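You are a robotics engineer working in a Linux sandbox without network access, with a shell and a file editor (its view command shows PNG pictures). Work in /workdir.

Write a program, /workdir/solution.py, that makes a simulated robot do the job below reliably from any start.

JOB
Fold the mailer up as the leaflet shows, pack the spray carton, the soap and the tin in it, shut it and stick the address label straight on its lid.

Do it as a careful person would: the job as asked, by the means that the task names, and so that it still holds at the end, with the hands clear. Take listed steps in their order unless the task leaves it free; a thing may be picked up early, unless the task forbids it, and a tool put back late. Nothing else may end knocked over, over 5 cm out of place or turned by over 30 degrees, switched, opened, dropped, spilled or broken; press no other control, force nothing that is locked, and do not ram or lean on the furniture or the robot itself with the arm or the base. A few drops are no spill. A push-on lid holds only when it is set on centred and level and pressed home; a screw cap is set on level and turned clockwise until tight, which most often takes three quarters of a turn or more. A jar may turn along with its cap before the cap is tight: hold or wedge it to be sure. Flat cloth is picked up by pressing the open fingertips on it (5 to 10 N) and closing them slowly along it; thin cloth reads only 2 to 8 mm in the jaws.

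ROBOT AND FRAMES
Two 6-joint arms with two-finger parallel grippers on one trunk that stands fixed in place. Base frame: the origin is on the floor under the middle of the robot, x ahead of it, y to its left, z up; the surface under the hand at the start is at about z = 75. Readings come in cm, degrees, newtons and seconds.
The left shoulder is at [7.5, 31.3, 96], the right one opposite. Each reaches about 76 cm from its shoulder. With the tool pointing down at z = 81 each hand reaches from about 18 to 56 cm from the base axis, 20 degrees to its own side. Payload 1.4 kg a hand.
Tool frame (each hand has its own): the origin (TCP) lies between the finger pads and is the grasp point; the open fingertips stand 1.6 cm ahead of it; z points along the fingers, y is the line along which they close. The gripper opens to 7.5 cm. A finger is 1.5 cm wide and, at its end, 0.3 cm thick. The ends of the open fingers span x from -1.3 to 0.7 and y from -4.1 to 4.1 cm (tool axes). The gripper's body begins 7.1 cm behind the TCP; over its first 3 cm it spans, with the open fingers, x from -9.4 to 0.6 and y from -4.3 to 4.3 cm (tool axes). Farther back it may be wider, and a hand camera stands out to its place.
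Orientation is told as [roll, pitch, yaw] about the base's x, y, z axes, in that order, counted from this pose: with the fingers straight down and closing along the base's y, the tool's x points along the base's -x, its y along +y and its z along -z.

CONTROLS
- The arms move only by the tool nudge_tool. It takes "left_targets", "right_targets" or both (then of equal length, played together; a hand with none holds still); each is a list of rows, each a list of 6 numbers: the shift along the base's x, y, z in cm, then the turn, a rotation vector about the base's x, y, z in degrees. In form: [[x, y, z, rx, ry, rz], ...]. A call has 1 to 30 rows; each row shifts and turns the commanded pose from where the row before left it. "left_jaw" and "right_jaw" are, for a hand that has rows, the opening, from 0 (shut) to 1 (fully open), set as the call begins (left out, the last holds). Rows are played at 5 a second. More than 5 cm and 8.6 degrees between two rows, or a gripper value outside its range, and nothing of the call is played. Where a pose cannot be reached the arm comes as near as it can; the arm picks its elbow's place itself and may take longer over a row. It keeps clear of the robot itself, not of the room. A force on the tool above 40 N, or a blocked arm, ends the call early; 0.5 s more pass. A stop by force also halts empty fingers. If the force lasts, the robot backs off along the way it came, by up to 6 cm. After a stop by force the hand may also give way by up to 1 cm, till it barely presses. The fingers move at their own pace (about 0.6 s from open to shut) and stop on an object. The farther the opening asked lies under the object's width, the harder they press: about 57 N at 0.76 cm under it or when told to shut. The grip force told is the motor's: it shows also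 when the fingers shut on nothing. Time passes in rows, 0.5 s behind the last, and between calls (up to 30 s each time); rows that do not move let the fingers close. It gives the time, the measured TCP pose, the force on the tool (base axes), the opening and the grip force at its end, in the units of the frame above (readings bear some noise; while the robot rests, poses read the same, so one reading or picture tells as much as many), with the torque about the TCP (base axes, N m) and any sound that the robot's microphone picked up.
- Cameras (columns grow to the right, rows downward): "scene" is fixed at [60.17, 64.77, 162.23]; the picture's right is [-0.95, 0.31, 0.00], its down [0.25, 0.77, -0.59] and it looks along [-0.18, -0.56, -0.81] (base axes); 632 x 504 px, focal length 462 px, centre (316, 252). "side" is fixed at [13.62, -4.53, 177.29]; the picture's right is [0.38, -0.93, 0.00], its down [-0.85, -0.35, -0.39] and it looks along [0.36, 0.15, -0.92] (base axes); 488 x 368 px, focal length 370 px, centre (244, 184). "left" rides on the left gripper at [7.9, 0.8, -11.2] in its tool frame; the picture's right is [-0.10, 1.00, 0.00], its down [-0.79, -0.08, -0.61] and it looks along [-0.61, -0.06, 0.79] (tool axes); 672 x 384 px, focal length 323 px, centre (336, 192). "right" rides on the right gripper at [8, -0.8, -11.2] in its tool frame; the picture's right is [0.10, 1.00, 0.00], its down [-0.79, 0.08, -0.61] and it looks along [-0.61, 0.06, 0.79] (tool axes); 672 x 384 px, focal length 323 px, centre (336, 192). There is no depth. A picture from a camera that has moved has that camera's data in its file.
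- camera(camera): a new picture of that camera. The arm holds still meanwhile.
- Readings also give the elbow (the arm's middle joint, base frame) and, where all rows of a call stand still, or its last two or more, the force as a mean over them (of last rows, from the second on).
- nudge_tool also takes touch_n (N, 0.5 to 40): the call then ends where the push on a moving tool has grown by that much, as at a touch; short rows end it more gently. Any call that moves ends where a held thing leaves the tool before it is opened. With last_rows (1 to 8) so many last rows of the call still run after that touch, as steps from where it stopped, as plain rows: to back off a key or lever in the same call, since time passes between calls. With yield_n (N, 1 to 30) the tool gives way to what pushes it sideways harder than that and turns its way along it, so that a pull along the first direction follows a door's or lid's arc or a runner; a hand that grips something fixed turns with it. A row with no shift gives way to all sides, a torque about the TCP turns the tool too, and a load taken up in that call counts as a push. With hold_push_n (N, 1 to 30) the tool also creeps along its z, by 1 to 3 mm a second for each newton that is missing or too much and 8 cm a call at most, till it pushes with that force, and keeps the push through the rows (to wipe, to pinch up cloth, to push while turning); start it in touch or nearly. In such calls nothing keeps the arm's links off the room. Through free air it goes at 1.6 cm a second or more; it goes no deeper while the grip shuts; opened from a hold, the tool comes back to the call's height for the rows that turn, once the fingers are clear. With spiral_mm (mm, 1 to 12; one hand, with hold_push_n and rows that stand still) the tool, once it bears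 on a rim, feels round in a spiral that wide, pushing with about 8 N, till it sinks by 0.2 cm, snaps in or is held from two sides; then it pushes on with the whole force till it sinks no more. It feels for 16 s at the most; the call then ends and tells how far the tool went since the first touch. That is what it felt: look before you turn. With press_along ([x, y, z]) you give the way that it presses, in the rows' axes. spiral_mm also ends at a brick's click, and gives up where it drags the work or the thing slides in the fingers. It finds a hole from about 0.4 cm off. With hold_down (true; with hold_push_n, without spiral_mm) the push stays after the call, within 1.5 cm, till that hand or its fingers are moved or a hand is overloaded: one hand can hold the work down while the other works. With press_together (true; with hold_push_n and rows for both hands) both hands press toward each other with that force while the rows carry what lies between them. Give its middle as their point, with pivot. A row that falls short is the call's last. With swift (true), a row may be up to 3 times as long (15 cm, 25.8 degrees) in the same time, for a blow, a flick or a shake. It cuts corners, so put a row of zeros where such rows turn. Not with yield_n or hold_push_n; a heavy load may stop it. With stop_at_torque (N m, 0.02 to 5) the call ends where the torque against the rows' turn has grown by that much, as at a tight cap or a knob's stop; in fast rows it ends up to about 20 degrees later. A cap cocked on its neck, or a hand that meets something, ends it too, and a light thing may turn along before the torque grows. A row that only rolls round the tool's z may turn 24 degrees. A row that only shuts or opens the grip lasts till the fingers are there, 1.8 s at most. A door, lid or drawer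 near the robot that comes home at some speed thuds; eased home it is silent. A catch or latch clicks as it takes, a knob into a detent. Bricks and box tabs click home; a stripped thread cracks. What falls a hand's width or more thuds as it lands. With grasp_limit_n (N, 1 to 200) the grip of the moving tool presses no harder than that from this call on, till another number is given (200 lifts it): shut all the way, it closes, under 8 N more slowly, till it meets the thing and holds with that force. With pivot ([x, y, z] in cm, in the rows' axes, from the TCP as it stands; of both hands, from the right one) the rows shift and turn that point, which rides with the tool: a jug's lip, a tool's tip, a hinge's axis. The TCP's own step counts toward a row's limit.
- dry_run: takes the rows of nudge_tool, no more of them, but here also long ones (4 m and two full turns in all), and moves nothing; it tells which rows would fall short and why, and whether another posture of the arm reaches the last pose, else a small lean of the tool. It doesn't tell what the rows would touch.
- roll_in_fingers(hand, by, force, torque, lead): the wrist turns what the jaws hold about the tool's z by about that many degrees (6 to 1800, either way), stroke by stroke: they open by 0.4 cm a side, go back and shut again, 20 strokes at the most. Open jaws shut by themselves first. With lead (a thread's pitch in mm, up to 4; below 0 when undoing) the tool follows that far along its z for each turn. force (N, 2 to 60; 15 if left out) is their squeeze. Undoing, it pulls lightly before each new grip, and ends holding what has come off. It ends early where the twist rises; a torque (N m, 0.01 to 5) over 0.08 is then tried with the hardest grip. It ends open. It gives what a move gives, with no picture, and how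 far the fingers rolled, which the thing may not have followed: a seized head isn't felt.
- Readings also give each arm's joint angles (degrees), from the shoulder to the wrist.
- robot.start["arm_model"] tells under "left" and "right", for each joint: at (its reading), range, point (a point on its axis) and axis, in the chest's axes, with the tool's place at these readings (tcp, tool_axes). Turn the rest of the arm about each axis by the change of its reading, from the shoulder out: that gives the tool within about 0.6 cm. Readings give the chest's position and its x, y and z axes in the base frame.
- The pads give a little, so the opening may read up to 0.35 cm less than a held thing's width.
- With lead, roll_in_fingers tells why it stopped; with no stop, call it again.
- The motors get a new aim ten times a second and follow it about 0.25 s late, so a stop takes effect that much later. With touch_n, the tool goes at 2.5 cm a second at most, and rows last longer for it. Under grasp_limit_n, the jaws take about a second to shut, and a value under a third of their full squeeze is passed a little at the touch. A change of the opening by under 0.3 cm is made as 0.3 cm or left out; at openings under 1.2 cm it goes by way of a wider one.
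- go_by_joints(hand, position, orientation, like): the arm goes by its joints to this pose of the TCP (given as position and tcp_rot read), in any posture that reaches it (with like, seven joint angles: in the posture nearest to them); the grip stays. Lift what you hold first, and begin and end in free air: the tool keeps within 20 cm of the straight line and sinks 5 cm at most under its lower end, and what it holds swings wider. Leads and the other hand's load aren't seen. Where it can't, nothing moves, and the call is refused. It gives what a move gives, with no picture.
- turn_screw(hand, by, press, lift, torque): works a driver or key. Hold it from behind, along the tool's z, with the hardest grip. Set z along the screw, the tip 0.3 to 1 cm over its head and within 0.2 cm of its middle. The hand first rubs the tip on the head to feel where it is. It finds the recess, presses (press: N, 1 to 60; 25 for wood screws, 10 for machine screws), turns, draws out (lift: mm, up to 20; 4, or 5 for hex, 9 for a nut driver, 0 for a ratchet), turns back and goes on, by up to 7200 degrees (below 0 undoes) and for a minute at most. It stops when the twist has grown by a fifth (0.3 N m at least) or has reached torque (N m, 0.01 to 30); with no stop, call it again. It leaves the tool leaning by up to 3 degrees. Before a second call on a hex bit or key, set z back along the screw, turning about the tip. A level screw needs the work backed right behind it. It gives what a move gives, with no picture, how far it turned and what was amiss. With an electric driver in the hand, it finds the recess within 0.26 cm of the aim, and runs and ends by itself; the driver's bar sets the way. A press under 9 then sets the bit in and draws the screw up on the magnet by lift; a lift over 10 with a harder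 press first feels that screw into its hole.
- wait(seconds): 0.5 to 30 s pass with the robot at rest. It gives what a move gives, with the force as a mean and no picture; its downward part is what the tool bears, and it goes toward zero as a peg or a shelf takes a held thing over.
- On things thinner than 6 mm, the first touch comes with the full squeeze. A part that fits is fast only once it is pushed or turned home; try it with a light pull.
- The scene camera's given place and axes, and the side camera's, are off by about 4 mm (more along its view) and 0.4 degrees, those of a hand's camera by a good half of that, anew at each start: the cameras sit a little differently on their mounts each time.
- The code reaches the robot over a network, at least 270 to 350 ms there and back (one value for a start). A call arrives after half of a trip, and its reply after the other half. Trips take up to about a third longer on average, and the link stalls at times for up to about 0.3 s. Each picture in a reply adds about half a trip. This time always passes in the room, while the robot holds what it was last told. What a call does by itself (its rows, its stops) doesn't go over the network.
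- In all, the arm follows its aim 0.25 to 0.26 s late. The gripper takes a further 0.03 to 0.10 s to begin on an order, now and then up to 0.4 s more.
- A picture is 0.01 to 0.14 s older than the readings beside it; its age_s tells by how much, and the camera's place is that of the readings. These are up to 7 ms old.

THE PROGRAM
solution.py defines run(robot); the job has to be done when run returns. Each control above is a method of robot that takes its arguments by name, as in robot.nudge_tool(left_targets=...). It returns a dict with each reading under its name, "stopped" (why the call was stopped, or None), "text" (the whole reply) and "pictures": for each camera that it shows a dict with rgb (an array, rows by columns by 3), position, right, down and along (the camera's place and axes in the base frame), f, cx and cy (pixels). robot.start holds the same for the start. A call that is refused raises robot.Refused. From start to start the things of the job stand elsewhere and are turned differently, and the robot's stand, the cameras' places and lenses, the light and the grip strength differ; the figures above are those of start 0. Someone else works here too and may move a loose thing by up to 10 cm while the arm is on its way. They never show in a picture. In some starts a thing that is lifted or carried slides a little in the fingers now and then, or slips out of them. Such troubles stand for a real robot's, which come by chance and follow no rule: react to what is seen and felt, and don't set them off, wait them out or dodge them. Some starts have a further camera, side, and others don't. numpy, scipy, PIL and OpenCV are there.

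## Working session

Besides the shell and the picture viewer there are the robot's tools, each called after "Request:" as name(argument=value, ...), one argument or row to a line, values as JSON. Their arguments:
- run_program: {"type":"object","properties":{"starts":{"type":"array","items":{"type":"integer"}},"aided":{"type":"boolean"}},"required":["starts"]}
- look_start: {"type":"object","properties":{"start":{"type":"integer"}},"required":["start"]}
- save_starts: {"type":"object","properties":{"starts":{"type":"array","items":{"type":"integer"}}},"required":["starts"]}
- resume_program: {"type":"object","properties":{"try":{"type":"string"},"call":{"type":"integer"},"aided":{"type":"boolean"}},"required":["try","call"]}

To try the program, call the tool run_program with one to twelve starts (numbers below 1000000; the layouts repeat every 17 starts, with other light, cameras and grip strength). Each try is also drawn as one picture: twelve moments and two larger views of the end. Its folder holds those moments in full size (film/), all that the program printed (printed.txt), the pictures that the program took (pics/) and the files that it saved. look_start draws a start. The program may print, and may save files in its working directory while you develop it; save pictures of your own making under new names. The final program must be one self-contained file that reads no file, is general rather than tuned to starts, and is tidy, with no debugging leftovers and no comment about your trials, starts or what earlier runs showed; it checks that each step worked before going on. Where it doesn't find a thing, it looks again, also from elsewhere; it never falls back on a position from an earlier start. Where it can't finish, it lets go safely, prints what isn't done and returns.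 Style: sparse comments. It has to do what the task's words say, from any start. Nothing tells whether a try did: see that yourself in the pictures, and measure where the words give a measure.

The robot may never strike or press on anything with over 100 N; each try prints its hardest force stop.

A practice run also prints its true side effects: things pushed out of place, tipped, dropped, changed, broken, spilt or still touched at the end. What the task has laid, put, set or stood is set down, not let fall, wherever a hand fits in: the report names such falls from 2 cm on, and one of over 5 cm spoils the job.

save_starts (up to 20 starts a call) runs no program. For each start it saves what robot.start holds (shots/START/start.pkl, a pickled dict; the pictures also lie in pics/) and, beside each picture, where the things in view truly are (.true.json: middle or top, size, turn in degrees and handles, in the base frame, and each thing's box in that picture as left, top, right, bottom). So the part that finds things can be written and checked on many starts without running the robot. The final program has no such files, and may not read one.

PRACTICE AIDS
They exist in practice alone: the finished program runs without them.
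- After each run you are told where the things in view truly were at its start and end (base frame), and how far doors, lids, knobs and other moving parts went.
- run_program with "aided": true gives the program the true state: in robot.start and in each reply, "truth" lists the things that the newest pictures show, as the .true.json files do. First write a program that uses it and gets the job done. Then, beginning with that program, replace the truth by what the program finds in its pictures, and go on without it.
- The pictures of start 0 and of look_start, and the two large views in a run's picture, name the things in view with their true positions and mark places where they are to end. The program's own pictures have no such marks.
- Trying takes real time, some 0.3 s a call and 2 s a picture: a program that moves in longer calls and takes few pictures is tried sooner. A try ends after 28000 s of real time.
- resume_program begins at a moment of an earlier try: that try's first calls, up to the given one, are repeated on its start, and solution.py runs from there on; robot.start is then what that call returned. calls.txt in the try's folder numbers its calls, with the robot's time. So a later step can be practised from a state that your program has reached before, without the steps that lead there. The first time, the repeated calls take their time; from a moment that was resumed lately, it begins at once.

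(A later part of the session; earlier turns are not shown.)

Request:
run_program(
  starts=[0],
  aided=true,
)

```text
start 0: the program ran to its end; ended at 9 s after 10 calls; force stops 0; side effects: none; picture: runs/002_start0/film.png
truly, at the start (base frame, cm): mailer middle [40.9, 7.9, 75.1], turned -83.0 degrees; spray carton middle [49.9, 41.5, 75.9], turned 58.0 degrees; mailer inside top [41.3, 7.9, 75.3], turned -83.0 degrees; soap middle [39.6, -22.9, 75.8], turned -104.0 degrees; tin middle [52.5, 30.7, 75.8], turned 67.0 degrees; address label middle [61.0, -28.2, 82.5], turned -57.0 degrees; mailer right front ear middle [33.5, -5.2, 75.1], turned to -0.0 degrees (shut 90.0, open 0.0); mailer front wall middle [31.9, 6.7, 75.1], turned to 0.0 degrees (shut 90.0, open 0.0); mailer right outer wall middle [42.5, -5.3, 75.1], turned to -0.0 degrees (shut 90.0, open 0.0); mailer right wall top middle [43.0, -9.1, 75.1], turned to 0.0 degrees (shut 90.0, open 0.0); mailer right inner wall middle [43.5, -12.8, 75.1], turned to 0.0 degrees (shut 90.0, open 0.0); mailer left front ear middle [30.5, 18.7, 75.1], turned to -0.0 degrees (shut 90.0, open 0.0); mailer left inner wall middle [38.2, 28.5, 75.1], turned to 0.0 degrees (shut 90.0, open 0.0); mailer right back ear middle [51.3, -2.9, 75.1], turned to 0.0 degrees (shut 90.0, open 0.0); mailer back wall middle [49.9, 9.0, 75.1], turned to -0.0 degrees (shut 90.0, open 0.0); mailer left wall top middle [38.7, 24.8, 75.1], turned to 0.0 degrees (shut 90.0, open 0.0)
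truly, at the end (base frame, cm): mailer middle [40.9, 7.9, 75.1], turned -83.0 degrees; spray carton middle [49.9, 41.5, 75.9], turned 58.0 degrees; mailer inside top [41.3, 7.9, 75.3], turned -83.0 degrees; soap middle [39.6, -22.9, 75.8], turned -104.0 degrees; tin middle [52.5, 30.7, 75.8], turned 67.0 degrees; address label middle [61.0, -28.2, 82.5], turned -57.0 degrees; mailer right lid wing middle [60.2, -1.0, 75.1], turned to 0.0 degrees (shut 90.0, open 0.0); mailer right back ear middle [51.3, -2.9, 75.1], turned to 0.0 degrees (shut 90.0, open 0.0); mailer back wall middle [49.9, 9.0, 75.1], turned to -0.0 degrees (shut 90.0, open 0.0); mailer lid middle [58.8, 10.2, 75.1], turned to -0.0 degrees (shut 90.0, open 0.0); mailer right outer wall middle [42.5, -5.3, 75.1], turned to -0.0 degrees (shut 90.0, open 0.0); mailer right wall top middle [43.0, -9.1, 75.1], turned to 0.0 degrees (shut 90.0, open 0.0); mailer tuck flap middle [67.3, 11.2, 75.1], turned to -0.0 degrees (shut 90.0, open 0.0); mailer right inner wall middle [43.5, -12.8, 75.1], turned to 0.0 degrees (shut 90.0, open 0.0); mailer left lid wing middle [57.3, 21.3, 75.1], turned to 0.0 degrees (shut 90.0, open 0.0); mailer left back ear middle [48.2, 20.9, 75.1], turned to 0.0 degrees (shut 90.0, open 0.0)
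truly, parts that move: mailer right front ear turns from 90 (shut) to 0 (open) degrees: -0 at the start, -0 to -0 on the way, -0 at the end; mailer front wall turns from 90 (shut) to 0 (open) degrees: 0 at the start, 0 to 0 on the way, 0 at the end; mailer right outer wall turns from 90 (shut) to 0 (open) degrees: -0 at the start, -0 to -0 on the way, -0 at the end; mailer right wall top turns from 90 (shut) to 0 (open) degrees: 0 at the start, 0 to 0 on the way, 0 at the end; mailer right inner wall turns from 90 (shut) to 0 (open) degrees: 0 at the start, 0 to 0 on the way, 0 at the end; mailer left front ear turns from 90 (shut) to 0 (open) degrees: -0 at the start, -0 to -0 on the way, -0 at the end; mailer left inner wall turns from 90 (shut) to 0 (open) degrees: 0 at the start, 0 to 0 on the way, 0 at the end; mailer right back ear turns from 90 (shut) to 0 (open) degrees: 0 at the start, 0 to 0 on the way, 0 at the end
104.1, 71.4, 90.7, -39.6]
left_elbow: [9.01, 32.49, 122.3]
right_position: [54.85, -0.98, 92.2]
right_tcp_rot: [-0.8, -28.7, 10.1]
right_wrist_force: [2.1, 1.1, 1.2]
right_moment: [-0.03, 0.02, -0.03]
right_finger_gap: 7.5
right_grip_force: 0.0
right_joint angles: [32.5, 65.7, 0.0, 18.0, 69.7, 101.4, 20.0]
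right_elbow: [27.97, -16.0, 106.88]
right hand out of reach, approached as far as the arm can: row 6 (row 6: the arm can't take that pose from this posture; short by 3.0 cm and 0.0 degrees)
right joints allow a turn about the tool's z of: [100.0, 0.0]
chest position: [0.01, -0.0, 95.99]
chest axes: [[1.0, 0.0, 0.0], [0.0, 1.0, 0.0], [0.0, 0.0, 1.0]] []
[62, 8, 88] 0.6435658931732178 t: 5.8
left_position: [23.88, 48.88, 96.39]
left_tcp_rot: [0.8, 0.1, 0.3]
left_wrist_force: [-0.2, -0.6, 0.8]
left_moment: [0.03, -0.04, -0.03]
left_finger_gap: 7.5
left_grip_force: 0.1
left_joint angles: [-39.9, 4.1, 0.0, 104.1, 71.4, 90.7, -39.6]
left_elbow: [9.01, 32.49, 122.3]
right_position: [55.86, -0.35, 94.38]
right_tcp_rot: [1.2, -32.9, 9.0]
right_wrist_force: [0.9, -1.0, 1.9]
right_moment: [0.04, -0.04, -0.04]
right_finger_gap: 7.5
right_grip_force: 0.0
right_joint angles: [32.5, 65.3, 0.0, 15.0, 68.6, 101.4, 20.0]
right_elbow: [27.9, -15.99, 106.98]
right hand out of reach, approached as far as the arm can: row 1 (row 1: the arm can't take that pose from this posture; short by 2.3 cm and 0.0 degrees)
right joints allow a turn about the tool's z of: [100.0, 0.0]
chest position: [0.01, -0.0, 95.99]
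chest axes: [[1.0, 0.0, 0.0], [0.0, 1.0, 0.0], [0.0, 0.0, 1.0]] []
[62, 20, 88] 0.6427748203277588 t: 7.3
left_position: [23.88, 48.88, 96.39]
left_tcp_rot: [0.8, 0.1, 0.3]
left_wrist_force: [-0.2, -0.4, -0.8]
left_moment: [-0.03, 0.03, -0.02]
left_finger_gap: 7.5
left_grip_force: 0.0
left_joint angles: [-39.9, 4.1, 0.0, 104.1, 71.4, 90.7, -39.6]
left_elbow: [9.01, 32.49, 122.3]
right_position: [55.39, -0.52, 93.56]
right_tcp_rot: [0.4, -31.3, 9.6]
right_wrist_force: [-3.6, -0.8, 0.5]
right_moment: [0.06, -0.07, -0.06]
right_finger_gap: 7.5
right_grip_force: 0.1
right_joint angles: [32.6, 64.9, 0.0, 17.2, 68.6, 101.4, 20.0]
right_elbow: [27.82, -15.99, 107.2]
right hand out of reach, approached as far as the arm can: row 1 (row 1: the arm can't take that pose from this posture; short by 2.1 cm and 0.0 degrees)
right joints allow a turn about the tool's z of: [100.0, 0.0]
chest position: [0.01, -0.0, 95.99]
chest axes: [[1.0, 0.0, 0.0], [0.0, 1.0, 0.0], [0.0, 0.0, 1.0]] []
```

```bash
cd /workdir; ls -R runs/002_start0; head -60 runs/002_start0/printed.txt; cat runs/002_start0/calls.txt
```

```text
runs/002_start0:
calls.txt
film
film.png
pics
printed.txt
solution.py

runs/002_start0/film:
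00_0s.png
01_0s.png
02_6s.png
03_6s.png
04_6s.png
05_6s.png
06_8s.png
07_8s.png
08_8s.png
09_8s.png
10_9s.png
11_9s.png

runs/002_start0/pics:
000_left.json
000_left.png
000_right.json
000_right.png
000_scene.json
000_scene.png
000_side.json
000_side.png
002_right.json
002_right.png
004_right.json
004_right.png
007_right.json
007_right.png
009_right.json
009_right.png
010_scene.json
010_scene.png
011_side.json
011_side.png
['Refused', '_answer', '_n', 'start']
[42, -5, 97] 1.0601446628570557 t: 1.9
left_position: [23.88, 48.88, 96.39]
left_tcp_rot: [0.8, 0.1, 0.3]
left_wrist_force: [0.2, 0.7, 0.1]
left_moment: [-0.01, 0.01, -0.01]
left_finger_gap: 7.5
left_grip_force: 0.1
left_joint angles: [-39.9, 4.1, 0.0, 104.1, 71.4, 90.7, -39.6]
left_elbow: [9.01, 32.49, 122.3]
right_position: [41.52, -4.88, 97.23]
right_tcp_rot: [0.2, -29.5, 9.9]
right_wrist_force: [-2.5, -1.0, -0.4]
right_moment: [0.04, 0.06, 0.01]
right_finger_gap: 7.5
right_grip_force: 0.1
right_joint angles: [37.9, 20.0, 0.0, 84.4, 48.9, 103.2, 24.8]
right_elbow: [14.69, -23.2, 120.78]
right joints allow a turn about the tool's z of: [90.0, -150.0]
chest position: [0.01, -0.0, 95.99]
chest axes: [[1.0, 0.0, 0.0], [0.0, 1.0, 0.0], [0.0, 0.0, 1.0]] []
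taken
[58, 0, 92] 1.1791677474975586 t: 4.4
left_position: [23.88, 48.88, 96.39]
left_tcp_rot: [0.8, 0.1, 0.3]
left_wrist_force: [0.4, 0.3, -0.1]
left_moment: [-0.04, 0.0, -0.03]
left_finger_gap: 7.5
left_grip_force: 0.1
left_joint angles: [-39.9, 4.1, 0.0, 104.1, 71.4, 90.7, -39.6]
left_elbow: [9.01, 32.49, 122.3]
right_position: [54.85, -0.98, 92.2]
right_tcp_rot: [-0.8, -28.7, 10.1]
right_wrist_force: [2.1, 1.1, 1.2]
right_moment: [-0.03, 0.02, -0.03]
right_finger_gap: 7.5
right_grip_force: 0.0
right_joint angles: [32.5, 65.7, 0.0, 18.0, 69.7, 101.4, 20.0]
right_elbow: [27.97, -16.0, 106.88]
right hand out of reach, approached as far as the arm can: row 6 (row 6: the arm can't take that pose from this posture; short by 3.0 cm and 0.0 degrees)
right joints allow a turn about the tool's z of: [100.0, 0.0]
chest position: [0.01, -0.0, 95.99]
chest axes: [[1.0, 0.0, 0.0], [0.0, 1.0, 0.0], [0.0, 0.0, 1.0]] []
[62, 8, 88] 0.6435658931732178 t: 5.8
left_position: [23.88, 48.88, 96.39]
left_tcp_rot: [0.8, 0.1, 0.3]
left_wrist_force: [-0.2, -0.6, 0.8]
left_moment: [0.03, -0.04, -0.03]
left_finger_gap: 7.5
left_grip_force: 0.1
left_joint angles: [-39.9, 4.1, 0.0, 104.1, 71.4, 90.7, -39.6]
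left_elbow: [9.01, 32.49, 122.3]
right_position: [55.86, -0.35, 94.38]
right_tcp_rot: [1.2, -32.9, 9.0]
right_wrist_force: [0.9, -1.0, 1.9]
right_moment: [0.04, -0.04, -0.04]
right_finger_gap: 7.5
right_grip_force: 0.0
right_joint angles: [32.5, 65.3, 0.0, 15.0, 68.6, 101.4, 20.0]
right_elbow: [27.9, -15.99, 106.98]
1 1.9 s nudge_tool
2 2.2 s camera
3 4.4 s nudge_tool
4 4.7 s camera
5 5.8 s nudge_tool
6 6.1 s camera
7 7.3 s nudge_tool
8 7.6 s camera
9 8.1 s camera
10 8.5 s camera
```

View /workdir/runs/002_start0/film.png

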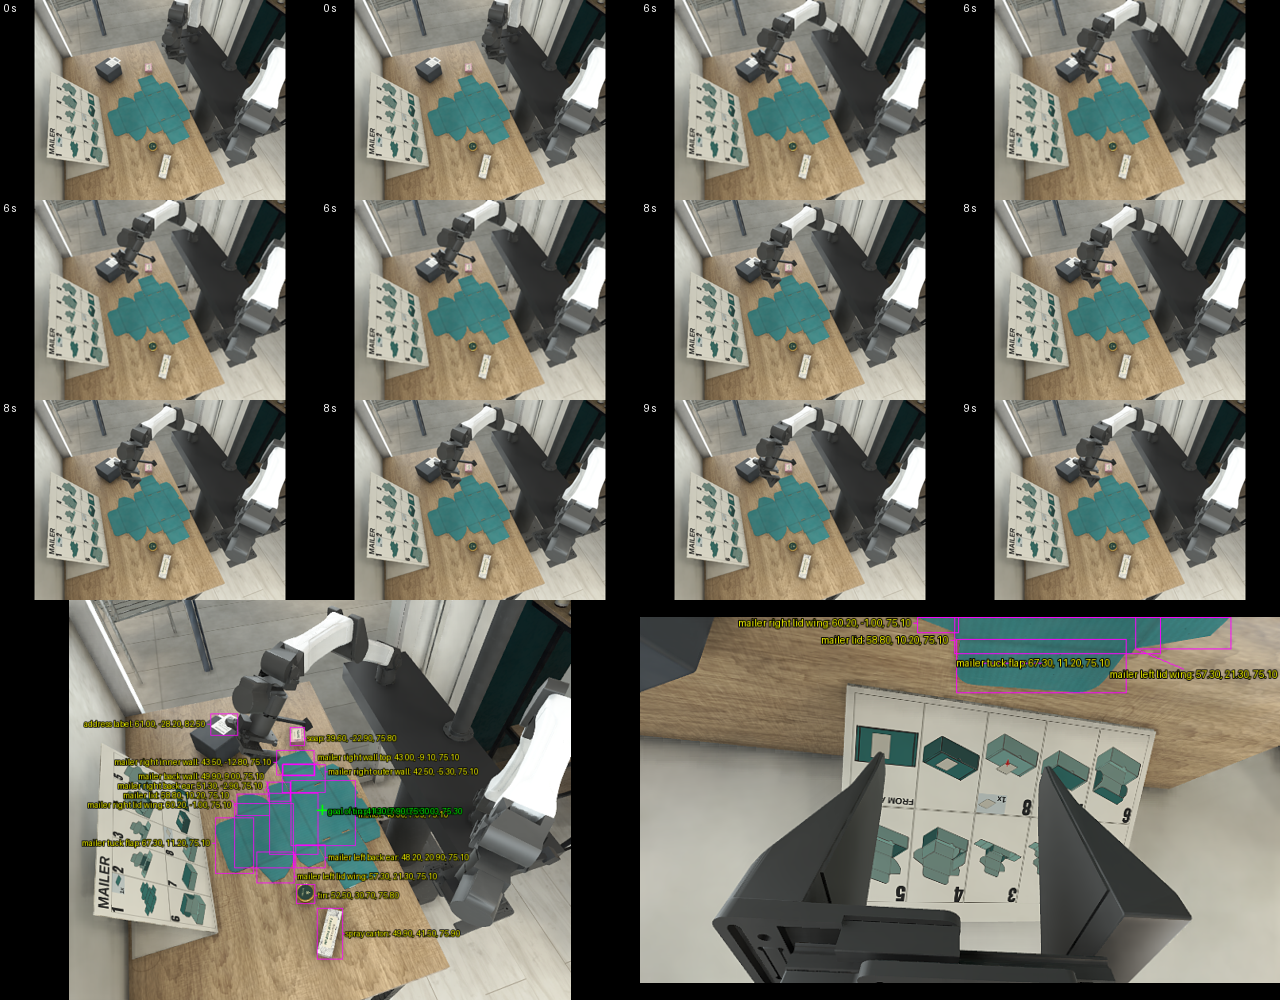

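```bash
cd /workdir; python3 -c "
from PIL import Image
a=Image.open('runs/002_start0/pics/009_right.png').rotate(180).crop((140,60,490,330)).resize((1400,1080),Image.LANCZOS)
a.save('/tmp/a.png')
a=Image.open('shots/10/pics/000_scene.png').crop((0,40,260,340)).resize((1300,1500),Image.LANCZOS).rotate(-25)
a.save('/tmp/b.png')
"
```

```text
(no output)
```

View /tmp/a.png

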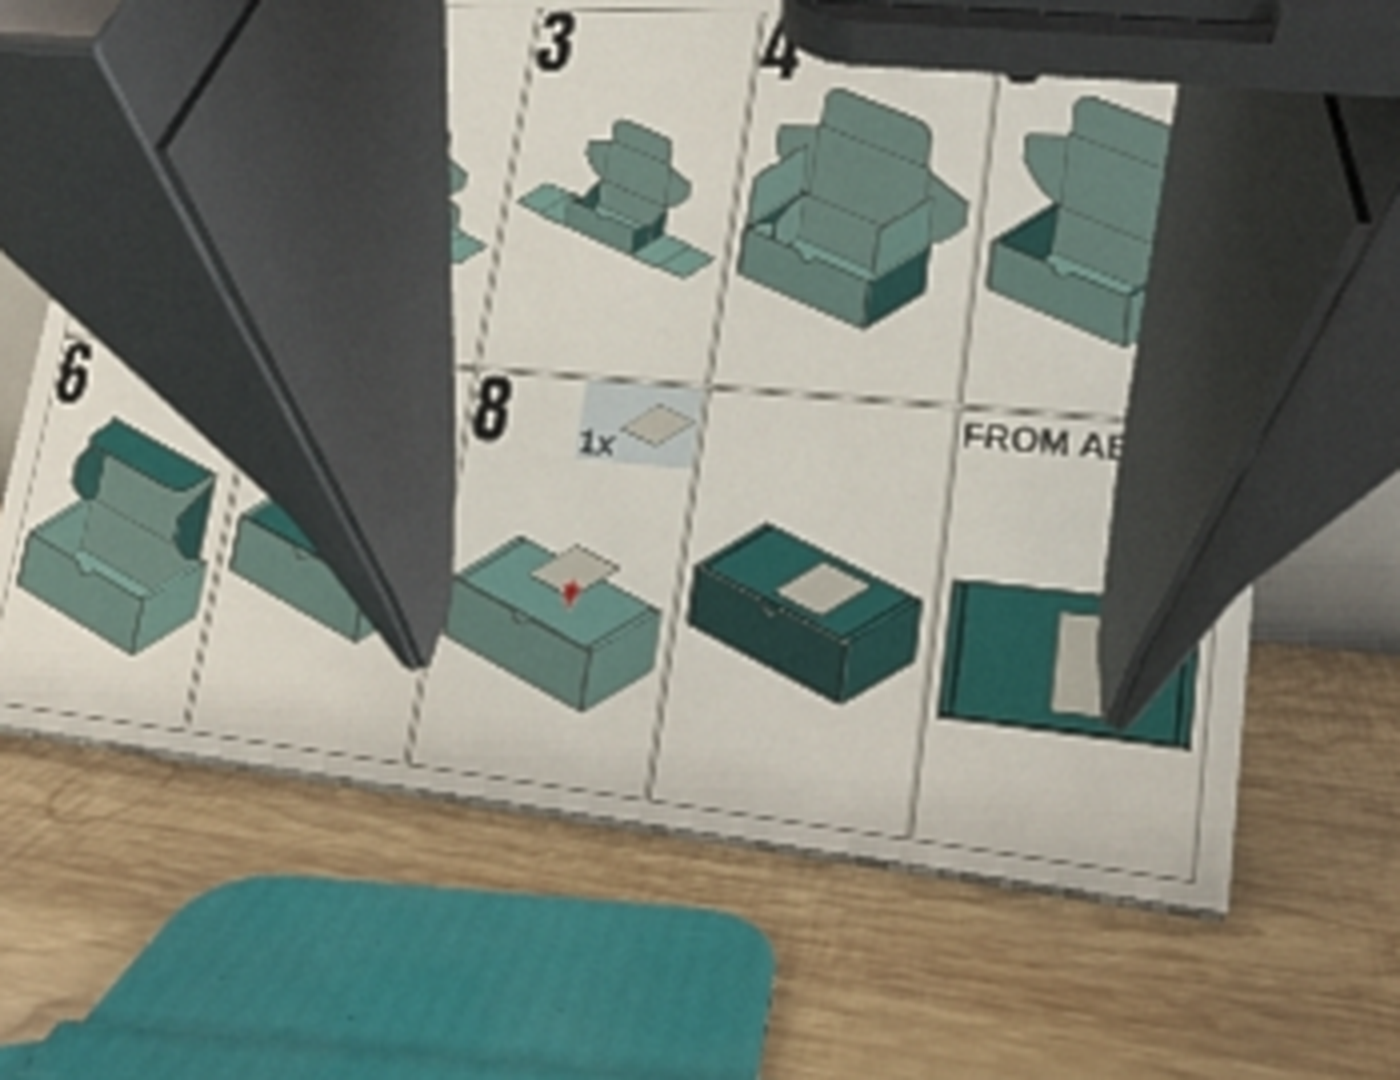

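View /tmp/b.png

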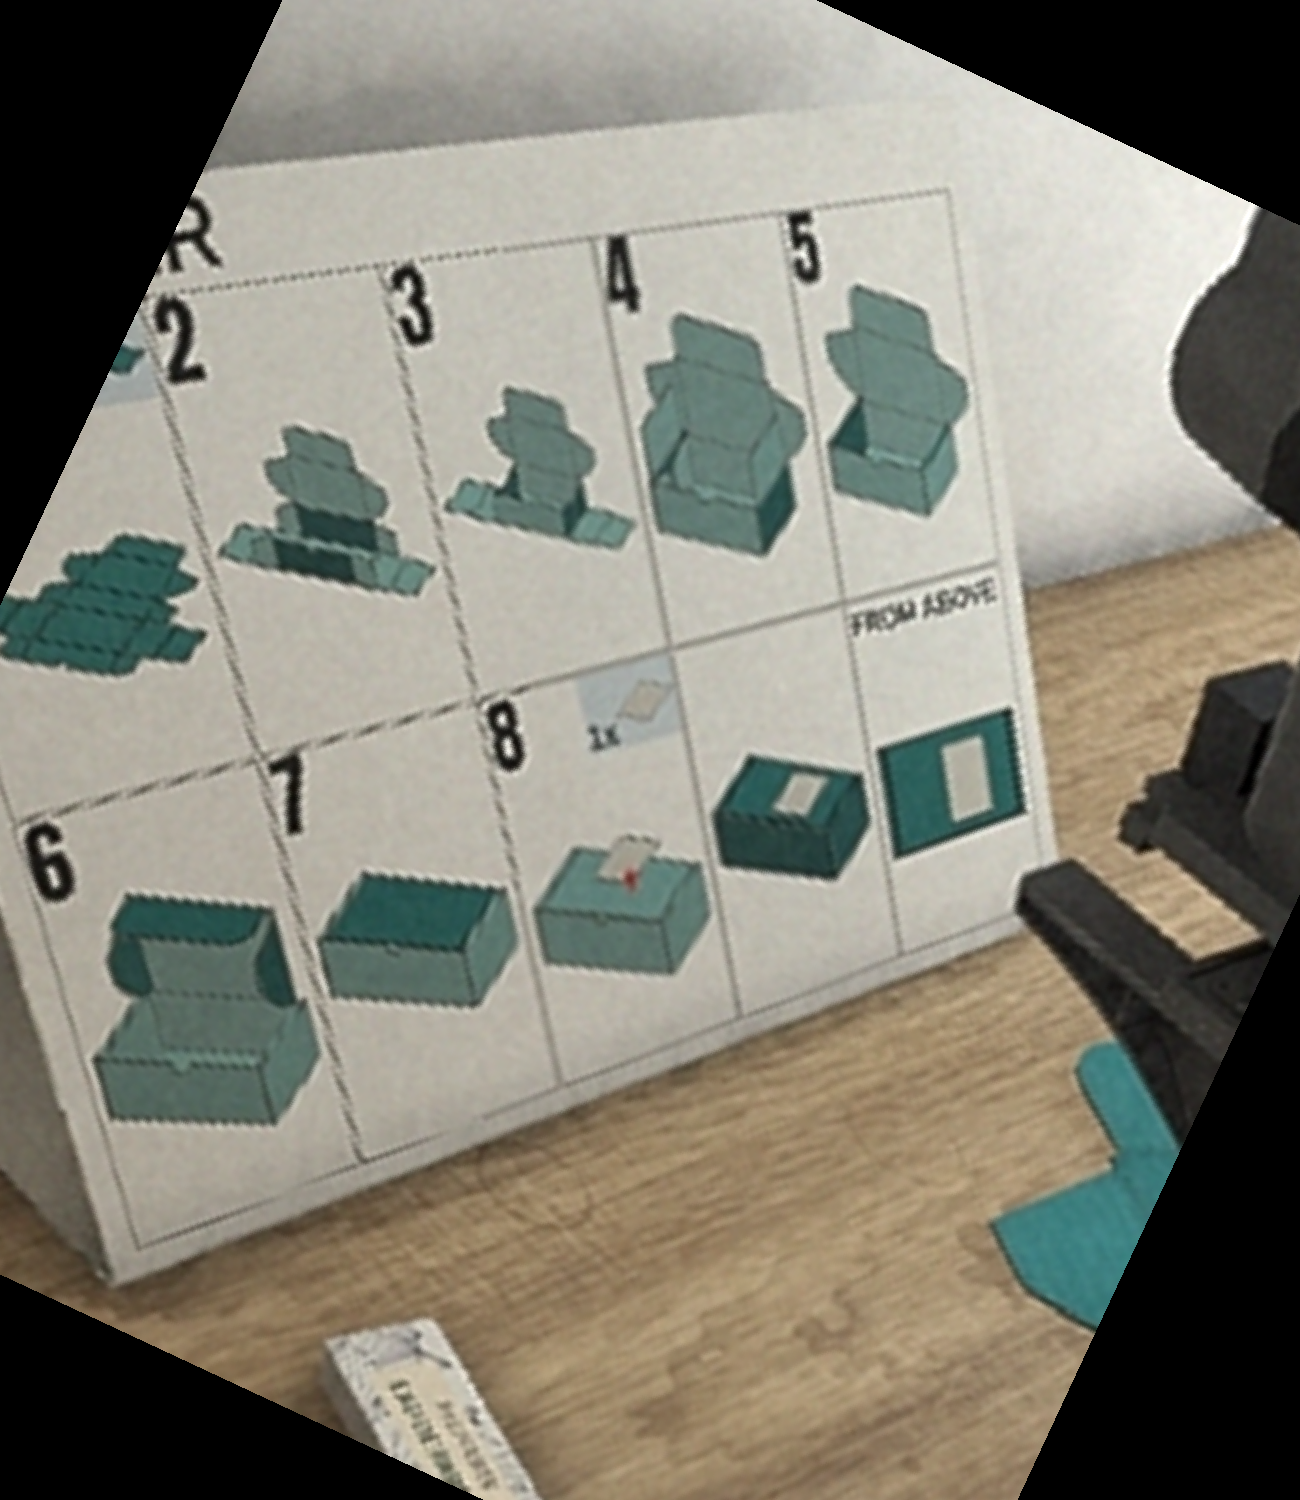

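```bash
cd /workdir; pip list 2>/dev/null; mkdir -p dev; cat > dev/rect.py <<'EOF'
import pickle,json,numpy as np,cv2,glob
from PIL import Image
def truth(s):
    seen={}
    for f in sorted(glob.glob(f'/workdir/shots/{s}/pics/*.true.json')):
        for t in json.load(open(f))['things']: seen[t['name']]=t
    return seen
def proj(pic,P):
    d=P-np.array(pic['position']); z=d@np.array(pic['along'])
    return np.stack([pic['cx']+pic['f']*(d@np.array(pic['right']))/z,pic['cy']+pic['f']*(d@np.array(pic['down']))/z],-1)
def rect(pic,c,ang,z,ur,vr,ppc):
    us=np.arange(ur[1],ur[0],-1/ppc); vs=np.arange(vr[1],vr[0],-1/ppc)
    U,V=np.meshgrid(us,vs,indexing='ij')
    a=np.radians(ang)
    P=np.stack([c[0]+U*np.cos(a)-V*np.sin(a),c[1]+U*np.sin(a)+V*np.cos(a),0*U+z],-1)
    px=proj(pic,P).astype(np.float32)-0.5
    return cv2.remap(pic['rgb'],px[...,0],px[...,1],cv2.INTER_CUBIC)
def loadpic(path):
    p=json.load(open(path+'.json')); p['rgb']=np.array(Image.open(path+'.png').convert('RGB')); return p
def grid(im,ur,vr,ppc,step=2):
    im=im.copy()
    for u in range(int(np.ceil(ur[0]/step))*step,int(ur[1]),step):
        y=int((ur[1]-u)*ppc); cv2.putText(im,str(u),(0,y),0,.45,(255,0,0),1)
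        for v in range(int(np.ceil(vr[0]/step))*step,int(vr[1]),step):
            x=int((vr[1]-v)*ppc); cv2.circle(im,(x,y),1,(255,0,0),-1); cv2.putText(im,str(v),(x,12),0,.45,(255,0,0),1)
    return im
if __name__=='__main__':
    for s,cam in((16,'scene'),(7,'scene')):
        d=pickle.load(open(f'/workdir/shots/{s}/start.pkl','rb')); T=truth(s)
        m=T['mailer']
        im=rect(d['pictures'][cam],m['centre'],m['yaw']+90,75.25,(-16,33),(-27,27),25)
        Image.fromarray(grid(im,(-16,33),(-27,27),25)).save(f'/tmp/r{s}.png')
    import collections
    acc=collections.defaultdict(list)
    for s in range(17):
        T=truth(s); m=T['mailer']
        ax=[t['axis'] for n,t in T.items() if n in('mailer front wall',)]
        a=np.radians(m['yaw']+90); R=np.array([[np.cos(a),np.sin(a)],[-np.sin(a),np.cos(a)]])
        for n,t in T.items():
            if n.startswith('mailer ') and 'pivot' in t:
                f=lambda p:R@(np.array(p[:2])-m['centre'][:2])
                acc[n].append(np.r_[f(t['centre']),f(t['pivot']),f(t['handles'][0]) if 'handles' in t else [0,0],R@np.array(t['axis'][:2])])
    for n,v in sorted(acc.items()): print(n,len(v),np.round(np.mean(v,0),2))
EOF
python3 dev/rect.py
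```

```text
mailer back wall 9 [ 9.11 -0.02  5.62 -0.01  0.    0.   -0.   -1.  ]
mailer front wall 11 [-9.07 -0.03 -5.64 -0.02  0.    0.   -0.    1.  ]
mailer left back ear 9 [ 8.97 11.99  9.15  9.46  8.59 13.91  1.   -0.  ]
mailer left front ear 13 [-8.97 12.   -9.18  9.48 -8.58 13.93  1.   -0.  ]
mailer left inner wall 15 [ 0.000e+00  2.081e+01  0.000e+00  1.741e+01 -1.000e-02  2.343e+01
  1.000e+00 -0.000e+00]
mailer left lid wing 3 [18.04 11.19 17.89  8.62 19.16 13.79  1.   -0.  ]
mailer left outer wall 13 [ 0.00e+00  1.33e+01 -1.00e-02  9.82e+00  0.00e+00  0.00e+00  1.00e+00
 -0.00e+00]
mailer left wall top 15 [ 0.000e+00  1.708e+01  1.000e-02  1.673e+01  0.000e+00  0.000e+00
  1.000e+00 -0.000e+00]
mailer lid 3 [18.04 -0.05 12.55 -0.04  0.    0.    0.   -1.  ]
mailer right back ear 12 [  8.95 -12.03   9.16  -9.51   8.54 -13.96  -1.     0.  ]
mailer right front ear 16 [ -8.97 -12.02  -9.18  -9.49  -8.59 -13.93  -1.     0.  ]
mailer right inner wall 13 [-2.000e-02 -2.081e+01 -1.000e-02 -1.742e+01 -2.000e-02 -2.347e+01
 -1.000e+00  0.000e+00]
mailer right lid wing 5 [ 17.97 -11.35  17.82  -8.78  19.03 -13.99  -1.     0.  ]
mailer right outer wall 16 [ -0.03 -13.31  -0.03  -9.85   0.     0.    -1.     0.  ]
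mailer right wall top 16 [ -0.02 -17.08  -0.03 -16.74   0.     0.    -1.     0.  ]
```

View /tmp/r16.png

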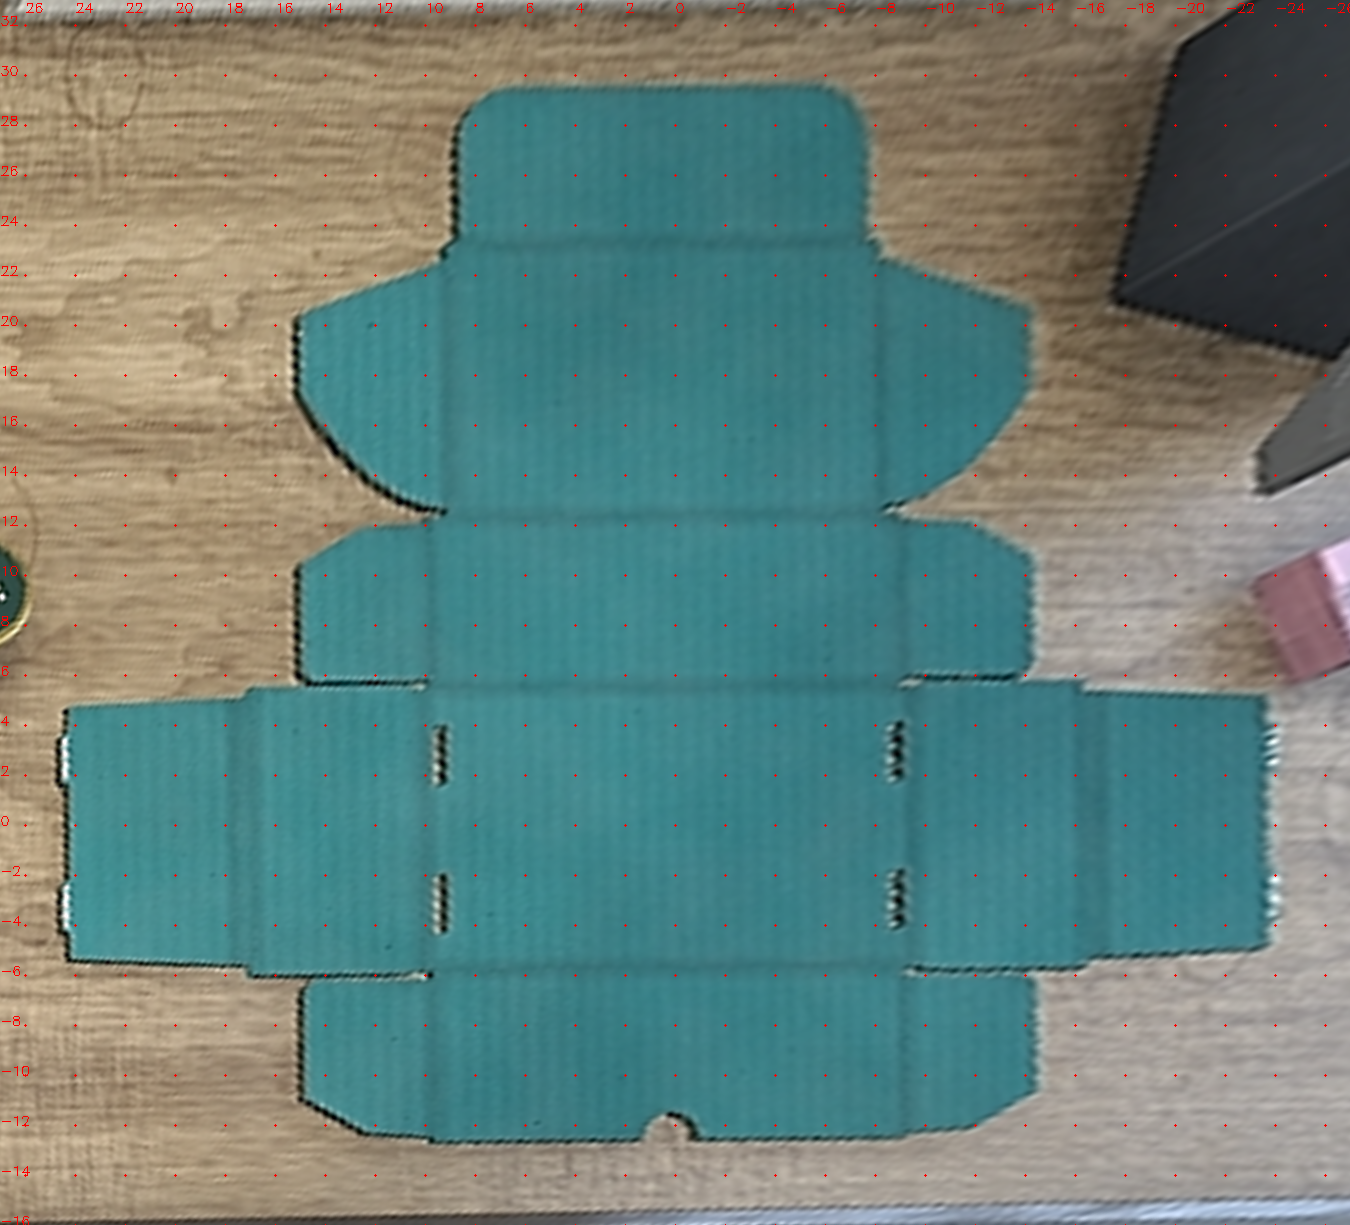

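```bash
cd /workdir; python3 -c "
import importlib
for m in ['mujoco','matplotlib','numba','torch','skimage','sklearn','pybullet','scipy','cv2','numpy']:
    try: print(m,importlib.import_module(m).__version__)
    except Exception as e: print(m,'no')
"; which gcc g++ cc clang; cat > dev/kin.py <<'EOF'
import numpy as np
from scipy.spatial.transform import Rotation as Rot
R0=np.diag([-1.,1,-1])
def rot_of(rpy): return Rot.from_euler('xyz',rpy,degrees=True).as_matrix()@R0
def axrot(a,t):
    K=np.array([[0,-a[2],a[1]],[a[2],0,-a[0]],[-a[1],a[0],0]])
    return np.eye(3)+np.sin(t)*K+(1-np.cos(t))*K@K
IDX=[0,1,3,4,5,6]
class Arm:
    def __init__(s,st,h):
        m=st['arm_model'][h]; c=np.array(st['chest position'])
        s.at=np.array(m['at'])[IDX]; s.rng=np.array(m['range'])[IDX]
        s.pt=np.array(m['point'])[IDX]+c; s.ax=np.array(m['axis'])[IDX]; s.ax/=np.linalg.norm(s.ax,axis=1)[:,None]
        s.tcp=np.array(m['tcp'])+c; s.R=np.array(m['tool_axes']).T
    def fk(s,q,full=False):
        R=np.eye(3);t=np.zeros(3);P=[];A=[]
        for i in range(6):
            P.append(R@s.pt[i]+t);A.append(R@s.ax[i])
            Q=axrot(s.ax[i],np.radians(q[i]-s.at[i]))
            t=R@(s.pt[i]-Q@s.pt[i])+t;R=R@Q
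        p=R@s.tcp+t
        return (p,R@s.R,np.array(P),np.array(A)) if full else (p,R@s.R)
    def ik(s,p,R,q=None,it=40):
        q=np.array(s.at if q is None else q,float)
        for _ in range(it):
            p0,Ra,P,A=s.fk(q,True)
            e=np.r_[p-p0,15*Rot.from_matrix(R@Ra.T).as_rotvec()]
            if np.linalg.norm(e)<.02:break
            J=np.vstack([np.cross(A,p0-P).T,15*A.T])
            d=np.degrees(np.linalg.solve(J.T@J+1.0*np.eye(6),J.T@e))
            q=np.clip(q+d*min(1,25/np.abs(d).max()),s.rng[:,0]+2,s.rng[:,1]-2)
        return q,np.linalg.norm(e)
if __name__=='__main__':
    import pickle
    st=pickle.load(open('/workdir/shots/0/start.pkl','rb'))
    a=Arm(st,'right')
    print(a.fk([37.9,20,84.4,48.9,103.2,24.8]),rot_of([.2,-29.5,9.9]))
    print(np.round(a.fk([0,0,90,0,90,0],True)[2],2),a.fk([0,0,90,0,90,0]))
    for z in(77,84,92):
      for pitch in(15,0,-20,-40,-60):
        ok=[r for r in range(5,80) if a.ik(np.array([6+r,-30,z]),rot_of([0,pitch,0]),[0,40,80,50,90,0])[1]<.1]
        print(z,pitch,ok[:1],ok[-1:])
EOF
python3 dev/kin.py
```

```text
mujoco 3.10.0
matplotlib no
numba no
torch no
skimage no
sklearn no
pybullet no
scipy 1.16.1
cv2 4.12.0
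numpy 2.3.5
(array([41.54590938, -4.87937307, 97.26535535]), array([[-0.85692634, -0.1736193 ,  0.48538577],
       [-0.14955976,  0.98477985,  0.08831266],
       [-0.49334319,  0.00317065, -0.86980236]])) [[-0.85739551 -0.17362134  0.48448794]
 [-0.14963947  0.9848078   0.0881001 ]
 [-0.49242356  0.00303811 -0.87035039]]
[[  6.01 -30.    91.9 ]
 [  8.   -30.    95.99]
 [  8.01 -30.   122.4 ]
 [ 32.51 -30.   128.39]
 [ 39.92 -30.   132.34]
 [ 43.45 -30.   128.38]] (array([ 56.54465524, -30.00561449, 123.98709562]), array([[-2.15681342e-04,  1.03906734e-04,  9.99977280e-01],
       [-3.37416201e-05,  9.99972529e-01, -1.65542670e-04],
       [-1.00003916e+00,  3.49455276e-05, -1.78863851e-04]]))
77 15 [5] [42]
77 0 [6] [49]
77 -20 [14] [57]
77 -40 [24] [65]
77 -60 [31] [72]
84 15 [5] [40]
84 0 [5] [47]
84 -20 [5] [56]
84 -40 [12] [65]
84 -60 [30] [72]
92 15 [5] [33]
92 0 [5] [43]
92 -20 [5] [53]
92 -40 [8] [62]
92 -60 [18] [71]which: no gcc in (/usr/local/sbin:/usr/local/bin:/usr/sbin:/usr/bin:/sbin:/bin)
which: no g++ in (/usr/local/sbin:/usr/local/bin:/usr/sbin:/usr/bin:/sbin:/bin)
which: no cc in (/usr/local/sbin:/usr/local/bin:/usr/sbin:/usr/bin:/sbin:/bin)
which: no clang in (/usr/local/sbin:/usr/local/bin:/usr/sbin:/usr/bin:/sbin:/bin)
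```

```bash
cd /workdir; cat > dev/lib0.py <<'EOF'
import numpy as np, time, pickle, cv2
from scipy.spatial.transform import Rotation as Rot
R0=np.diag([-1.,1,-1])
def rot_of(rpy): return Rot.from_euler('xyz',rpy,degrees=True).as_matrix()@R0
def rz(a): return Rot.from_euler('z',a,degrees=True).as_matrix()
class Rig:
    def __init__(s,robot):
        s.robot=robot; s.last=robot.start; s.log=[]
        s.cmd={h:s.pose(h) for h in('left','right')}
    def pose(s,h): return np.array(s.last[h+'_position'],float),rot_of(s.last[h+'_tcp_rot'])
    def rows(s,h,way,step,turn):
        p0,Ra=s.cmd[h]; rows=[]
        for p,R in way:
            p=np.array(p,float); R=Ra if R is None else R
            rv=Rot.from_matrix(R@Ra.T).as_rotvec(degrees=True); d=p-p0
            n=int(max(np.linalg.norm(d)/step,np.linalg.norm(rv)/turn))+1
            rows+=[[float(x) for x in np.r_[d,rv]/n]]*n; p0,Ra=p,R
        return rows,(p0,Ra)
    def path(s,h,way,jaw=None,step=3,turn=7,say=True,still=0,**kw):
        rows,end=s.rows(h,way,step,turn); rows+=[[0]*6]*still
        for i in range(0,len(rows),30):
            k={h+'_targets':rows[i:i+30]}
            if jaw is not None:k[h+'_jaw']=jaw
            r=s.last=s.robot.nudge_tool(**k,**kw)
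            if r['stopped'] or 'out of reach' in r['text']: break
        s.cmd[h]=end
        extra=[l for l in r['text'].split('\n') if l.split(':')[0] not in r and 'joints allow' not in l]
        if say: print(f"{r['t']:.1f}",h[0],'cmd',np.round(end[0],2),'got',r[h+'_position'],r[h+'_tcp_rot'],'F',r[h+'_wrist_force'],'gap',r[h+'_finger_gap'],r['stopped'] or '',extra or '')
        s.log.append(dict(h=h,cmd=end,r={k:v for k,v in r.items() if k!='pictures'}))
        if r['stopped'] or 'out of reach' in r['text']: s.cmd[h]=s.pose(h)
        return r
    def move(s,h,p,R=None,**kw): return s.path(h,[(p,R)],**kw)
    def shift(s,h,d,**kw): return s.move(h,s.cmd[h][0]+d,**kw)
    def look(s,c):
        r=s.robot.camera(camera=c); p=r['pictures'][c]
        s.log.append(dict(cam=c,pic=p,cmd=dict(s.cmd),truth=r.get('truth'),r={k:v for k,v in s.last.items() if k!='pictures'}))
        return p
    def save(s): pickle.dump(s.log,open('log.pkl','wb'))
EOF
cat > dev/e1.py <<'EOF'
def run(robot):
    import os,sys
    print(os.getcwd(),os.path.exists('/workdir/dev'))
    g=Rig(robot)
    g.move('right',[30,-22,100],rot_of([0,0,0]))
    g.move('left',[36,16,100],rot_of([0,0,0]))
    g.move('right',[36,-3,100],rot_of([0,-75,80]))
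    g.look('right')
    g.move('right',[36,3,98],rot_of([0,-65,80]))
    g.look('right')
    g.move('left',[36,18,100],rot_of([0,0,-90]))
    g.look('right')
    g.move('left',[36,18,100],rot_of([0,0,-90]),jaw=0,still=4)
    g.look('right');g.look('left')
    g.move('left',[36,18,100],rot_of([0,0,-45]))
    g.look('right')
    g.move('left',[36,22,100],rot_of([0,0,60]))
    g.look('right'); g.look('scene')
    g.save()
EOF
cat dev/lib0.py dev/e1.py > solution.py
```

```text
(no output)
```

Request:
run_program(
  starts=[16],
)

```text
start 16: the program ran to its end; ended at 27 s after 16 calls; force stops 0; side effects: none; picture: runs/003_start16/film.png
truly, at the start (base frame, cm): mailer middle [36.9, 9.1, 75.1], turned -91.0 degrees; spray carton middle [30.1, 49.3, 75.9], turned 126.0 degrees; mailer inside top [37.3, 9.0, 75.3], turned -91.0 degrees; soap middle [45.5, -19.0, 75.8], turned -72.0 degrees; tin middle [46.0, 37.8, 75.8], turned 163.0 degrees; address label middle [56.8, -15.0, 82.5], turned -106.0 degrees; mailer right front ear middle [27.9, -2.9, 75.1], turned to -0.0 degrees (shut 90.0, open 0.0); mailer right outer wall middle [36.8, -4.2, 75.1], turned to -0.0 degrees (shut 90.0, open 0.0); mailer right wall top middle [36.8, -8.0, 75.1], turned to 0.0 degrees (shut 90.0, open 0.0); mailer right inner wall middle [36.7, -11.8, 75.1], turned to 0.0 degrees (shut 90.0, open 0.0); mailer front wall middle [27.9, 9.1, 75.1], turned to 0.0 degrees (shut 90.0, open 0.0); mailer left front ear middle [28.1, 21.1, 75.1], turned to -0.0 degrees (shut 90.0, open 0.0); mailer right back ear middle [45.8, -3.0, 75.1], turned to 0.0 degrees (shut 90.0, open 0.0); mailer left wall top middle [37.1, 26.1, 75.1], turned to 0.0 degrees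 (shut 90.0, open 0.0); mailer left outer wall middle [37.0, 22.4, 75.1], turned to -0.0 degrees (shut 90.0, open 0.0); mailer left inner wall middle [37.1, 29.9, 75.1], turned to 0.0 degrees (shut 90.0, open 0.0)
truly, at the end (base frame, cm): mailer middle [36.9, 9.1, 75.1], turned -91.0 degrees; spray carton middle [30.1, 49.3, 75.9], turned 126.0 degrees; mailer inside top [37.3, 9.0, 75.3], turned -91.0 degrees; soap middle [45.5, -19.0, 75.8], turned -72.0 degrees; tin middle [46.0, 37.8, 75.8], turned 163.0 degrees; address label middle [56.8, -15.0, 82.5], turned -106.0 degrees; mailer right outer wall middle [36.8, -4.2, 75.1], turned to -0.0 degrees (shut 90.0, open 0.0); mailer left outer wall middle [37.0, 22.4, 75.1], turned to -0.0 degrees (shut 90.0, open 0.0); mailer front wall middle [27.9, 9.1, 75.1], turned to 0.0 degrees (shut 90.0, open 0.0); mailer right front ear middle [27.9, -2.9, 75.1], turned to -0.0 degrees (shut 90.0, open 0.0); mailer right back ear middle [45.8, -3.0, 75.1], turned to 0.0 degrees (shut 90.0, open 0.0); mailer back wall middle [46.0, 9.0, 75.1], turned to -0.0 degrees (shut 90.0, open 0.0); mailer right wall top middle [36.8, -8.0, 75.1], turned to 0.0 degrees (shut 90.0, open 0.0); mailer left wall top middle [37.1, 26.1, 75.1], turned to 0.0 degrees (shut 90.0, open 0.0); mailer left inner wall middle [37.1, 29.9, 75.1], turned to 0.0 degrees (shut 90.0, open 0.0); mailer left front ear middle [28.1, 21.1, 75.1], turned to -0.0 degrees (shut 90.0, open 0.0)
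truly, parts that move: mailer right front ear turns from 90 (shut) to 0 (open) degrees: -0 at the start, -0 to -0 on the way, -0 at the end; mailer right outer wall turns from 90 (shut) to 0 (open) degrees: -0 at the start, -0 to -0 on the way, -0 at the end; mailer right wall top turns from 90 (shut) to 0 (open) degrees: 0 at the start, 0 to 0 on the way, 0 at the end; mailer right inner wall turns from 90 (shut) to 0 (open) degrees: 0 at the start, 0 to 0 on the way, 0 at the end; mailer front wall turns from 90 (shut) to 0 (open) degrees: 0 at the start, 0 to 0 on the way, 0 at the end; mailer left front ear turns from 90 (shut) to 0 (open) degrees: -0 at the start, -0 to -0 on the way, -0 at the end; mailer right back ear turns from 90 (shut) to 0 (open) degrees: 0 at the start, 0 to 0 on the way, 0 at the end; mailer left wall top turns from 90 (shut) to 0 (open) degrees: 0 at the start, 0 to 0 on the way, 0 at the end
/workdir/runs/003_start16 True
2.0 r cmd [ 30. -22. 100.] got [30.19, -21.88, 99.7] [-0.4, 0.0, 0.0] F [4.9, 1.4, 2.0] gap 7.51  
3.6 l cmd [ 36.  16. 100.] got [35.98, 16.42, 100.0] [0.1, 0.0, -0.3] F [-6.1, 3.4, -3.4] gap 7.51  
7.8 r cmd [ 36.  -3. 100.] got [36.39, -3.19, 100.62] [-0.2, -75.0, 79.3] F [1.4, 0.6, 1.8] gap 7.51  
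9.9 r cmd [36.  3. 98.] got [35.93, 2.91, 98.22] [0.5, -65.7, 79.6] F [-3.6, -2.4, -2.5] gap 7.51  
14.0 l cmd [ 36.  18. 100.] got [36.12, 17.92, 99.75] [-0.3, 0.2, -89.3] F [5.1, -1.9, 2.0] gap 7.51  
16.9 l cmd [ 36.  18. 100.] got [36.1, 17.89, 99.73] [-0.2, 0.1, -89.4] F [3.6, -2.0, 1.9] gap 0.0  
20.4 l cmd [ 36.  18. 100.] got [35.86, 17.84, 100.08] [0.2, -0.4, -45.7] F [-3.5, 2.5, -2.5] gap 0.0  
25.4 l cmd [ 36.  22. 100.] got [36.15, 21.97, 99.9] [0.3, 0.0, 59.4] F [5.3, -0.6, 2.4] gap 0.0
```

```bash
cd /workdir; cat > dev/mont.py <<'EOF'
import sys,glob,os,numpy as np,cv2
# usage: mont.py run cols scale [ids...] ; pictures of a run in one sheet
run=sorted(glob.glob(f'/workdir/runs/{sys.argv[1]}*'))[-1] if sys.argv[1]!='last' else sorted(glob.glob('/workdir/runs/*'),key=os.path.getmtime)[-1]
cols=int(sys.argv[2]); sc=float(sys.argv[3])
fs=sorted(f for f in glob.glob(run+'/pics/*.png') if not os.path.basename(f).startswith('000'))
sel=sys.argv[4:]
for a in list(sel):
    if a in('scene','side','left','right'): fs=[f for f in fs if a in os.path.basename(f)]; sel.remove(a)
    elif ':' in a: i,j=a.split(':'); fs=fs[int(i or 0):int(j) if j else None]; sel.remove(a)
if sel: fs=[f for f in fs if str(int(os.path.basename(f).split('_')[0])) in sel]
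W,H=int(672*sc),int((504 if any('scene' in f for f in fs) else 384)*sc)
ims=[]
for f in fs:
    im=cv2.imread(f); n=os.path.basename(f)[:-4]
    im=(255*(im/255.)**0.8).astype(np.uint8)
    im=cv2.resize(im,None,fx=sc,fy=sc,interpolation=cv2.INTER_AREA if sc<1 else cv2.INTER_CUBIC)
    c=np.zeros((H,W,3),np.uint8); im=im[:H,:W]; c[:im.shape[0],:im.shape[1]]=im
    cv2.putText(c,n,(4,16),0,.55,(0,0,255),2); ims.append(c)
while len(ims)%cols: ims.append(ims[0]*0)
cv2.imwrite('/tmp/m.png',np.vstack([np.hstack(ims[i:i+cols]) for i in range(0,len(ims),cols)]))
print(run,len(fs))
EOF
python3 dev/mont.py last 3 1 0:7
```

```text
/workdir/runs/003_start16 7
```

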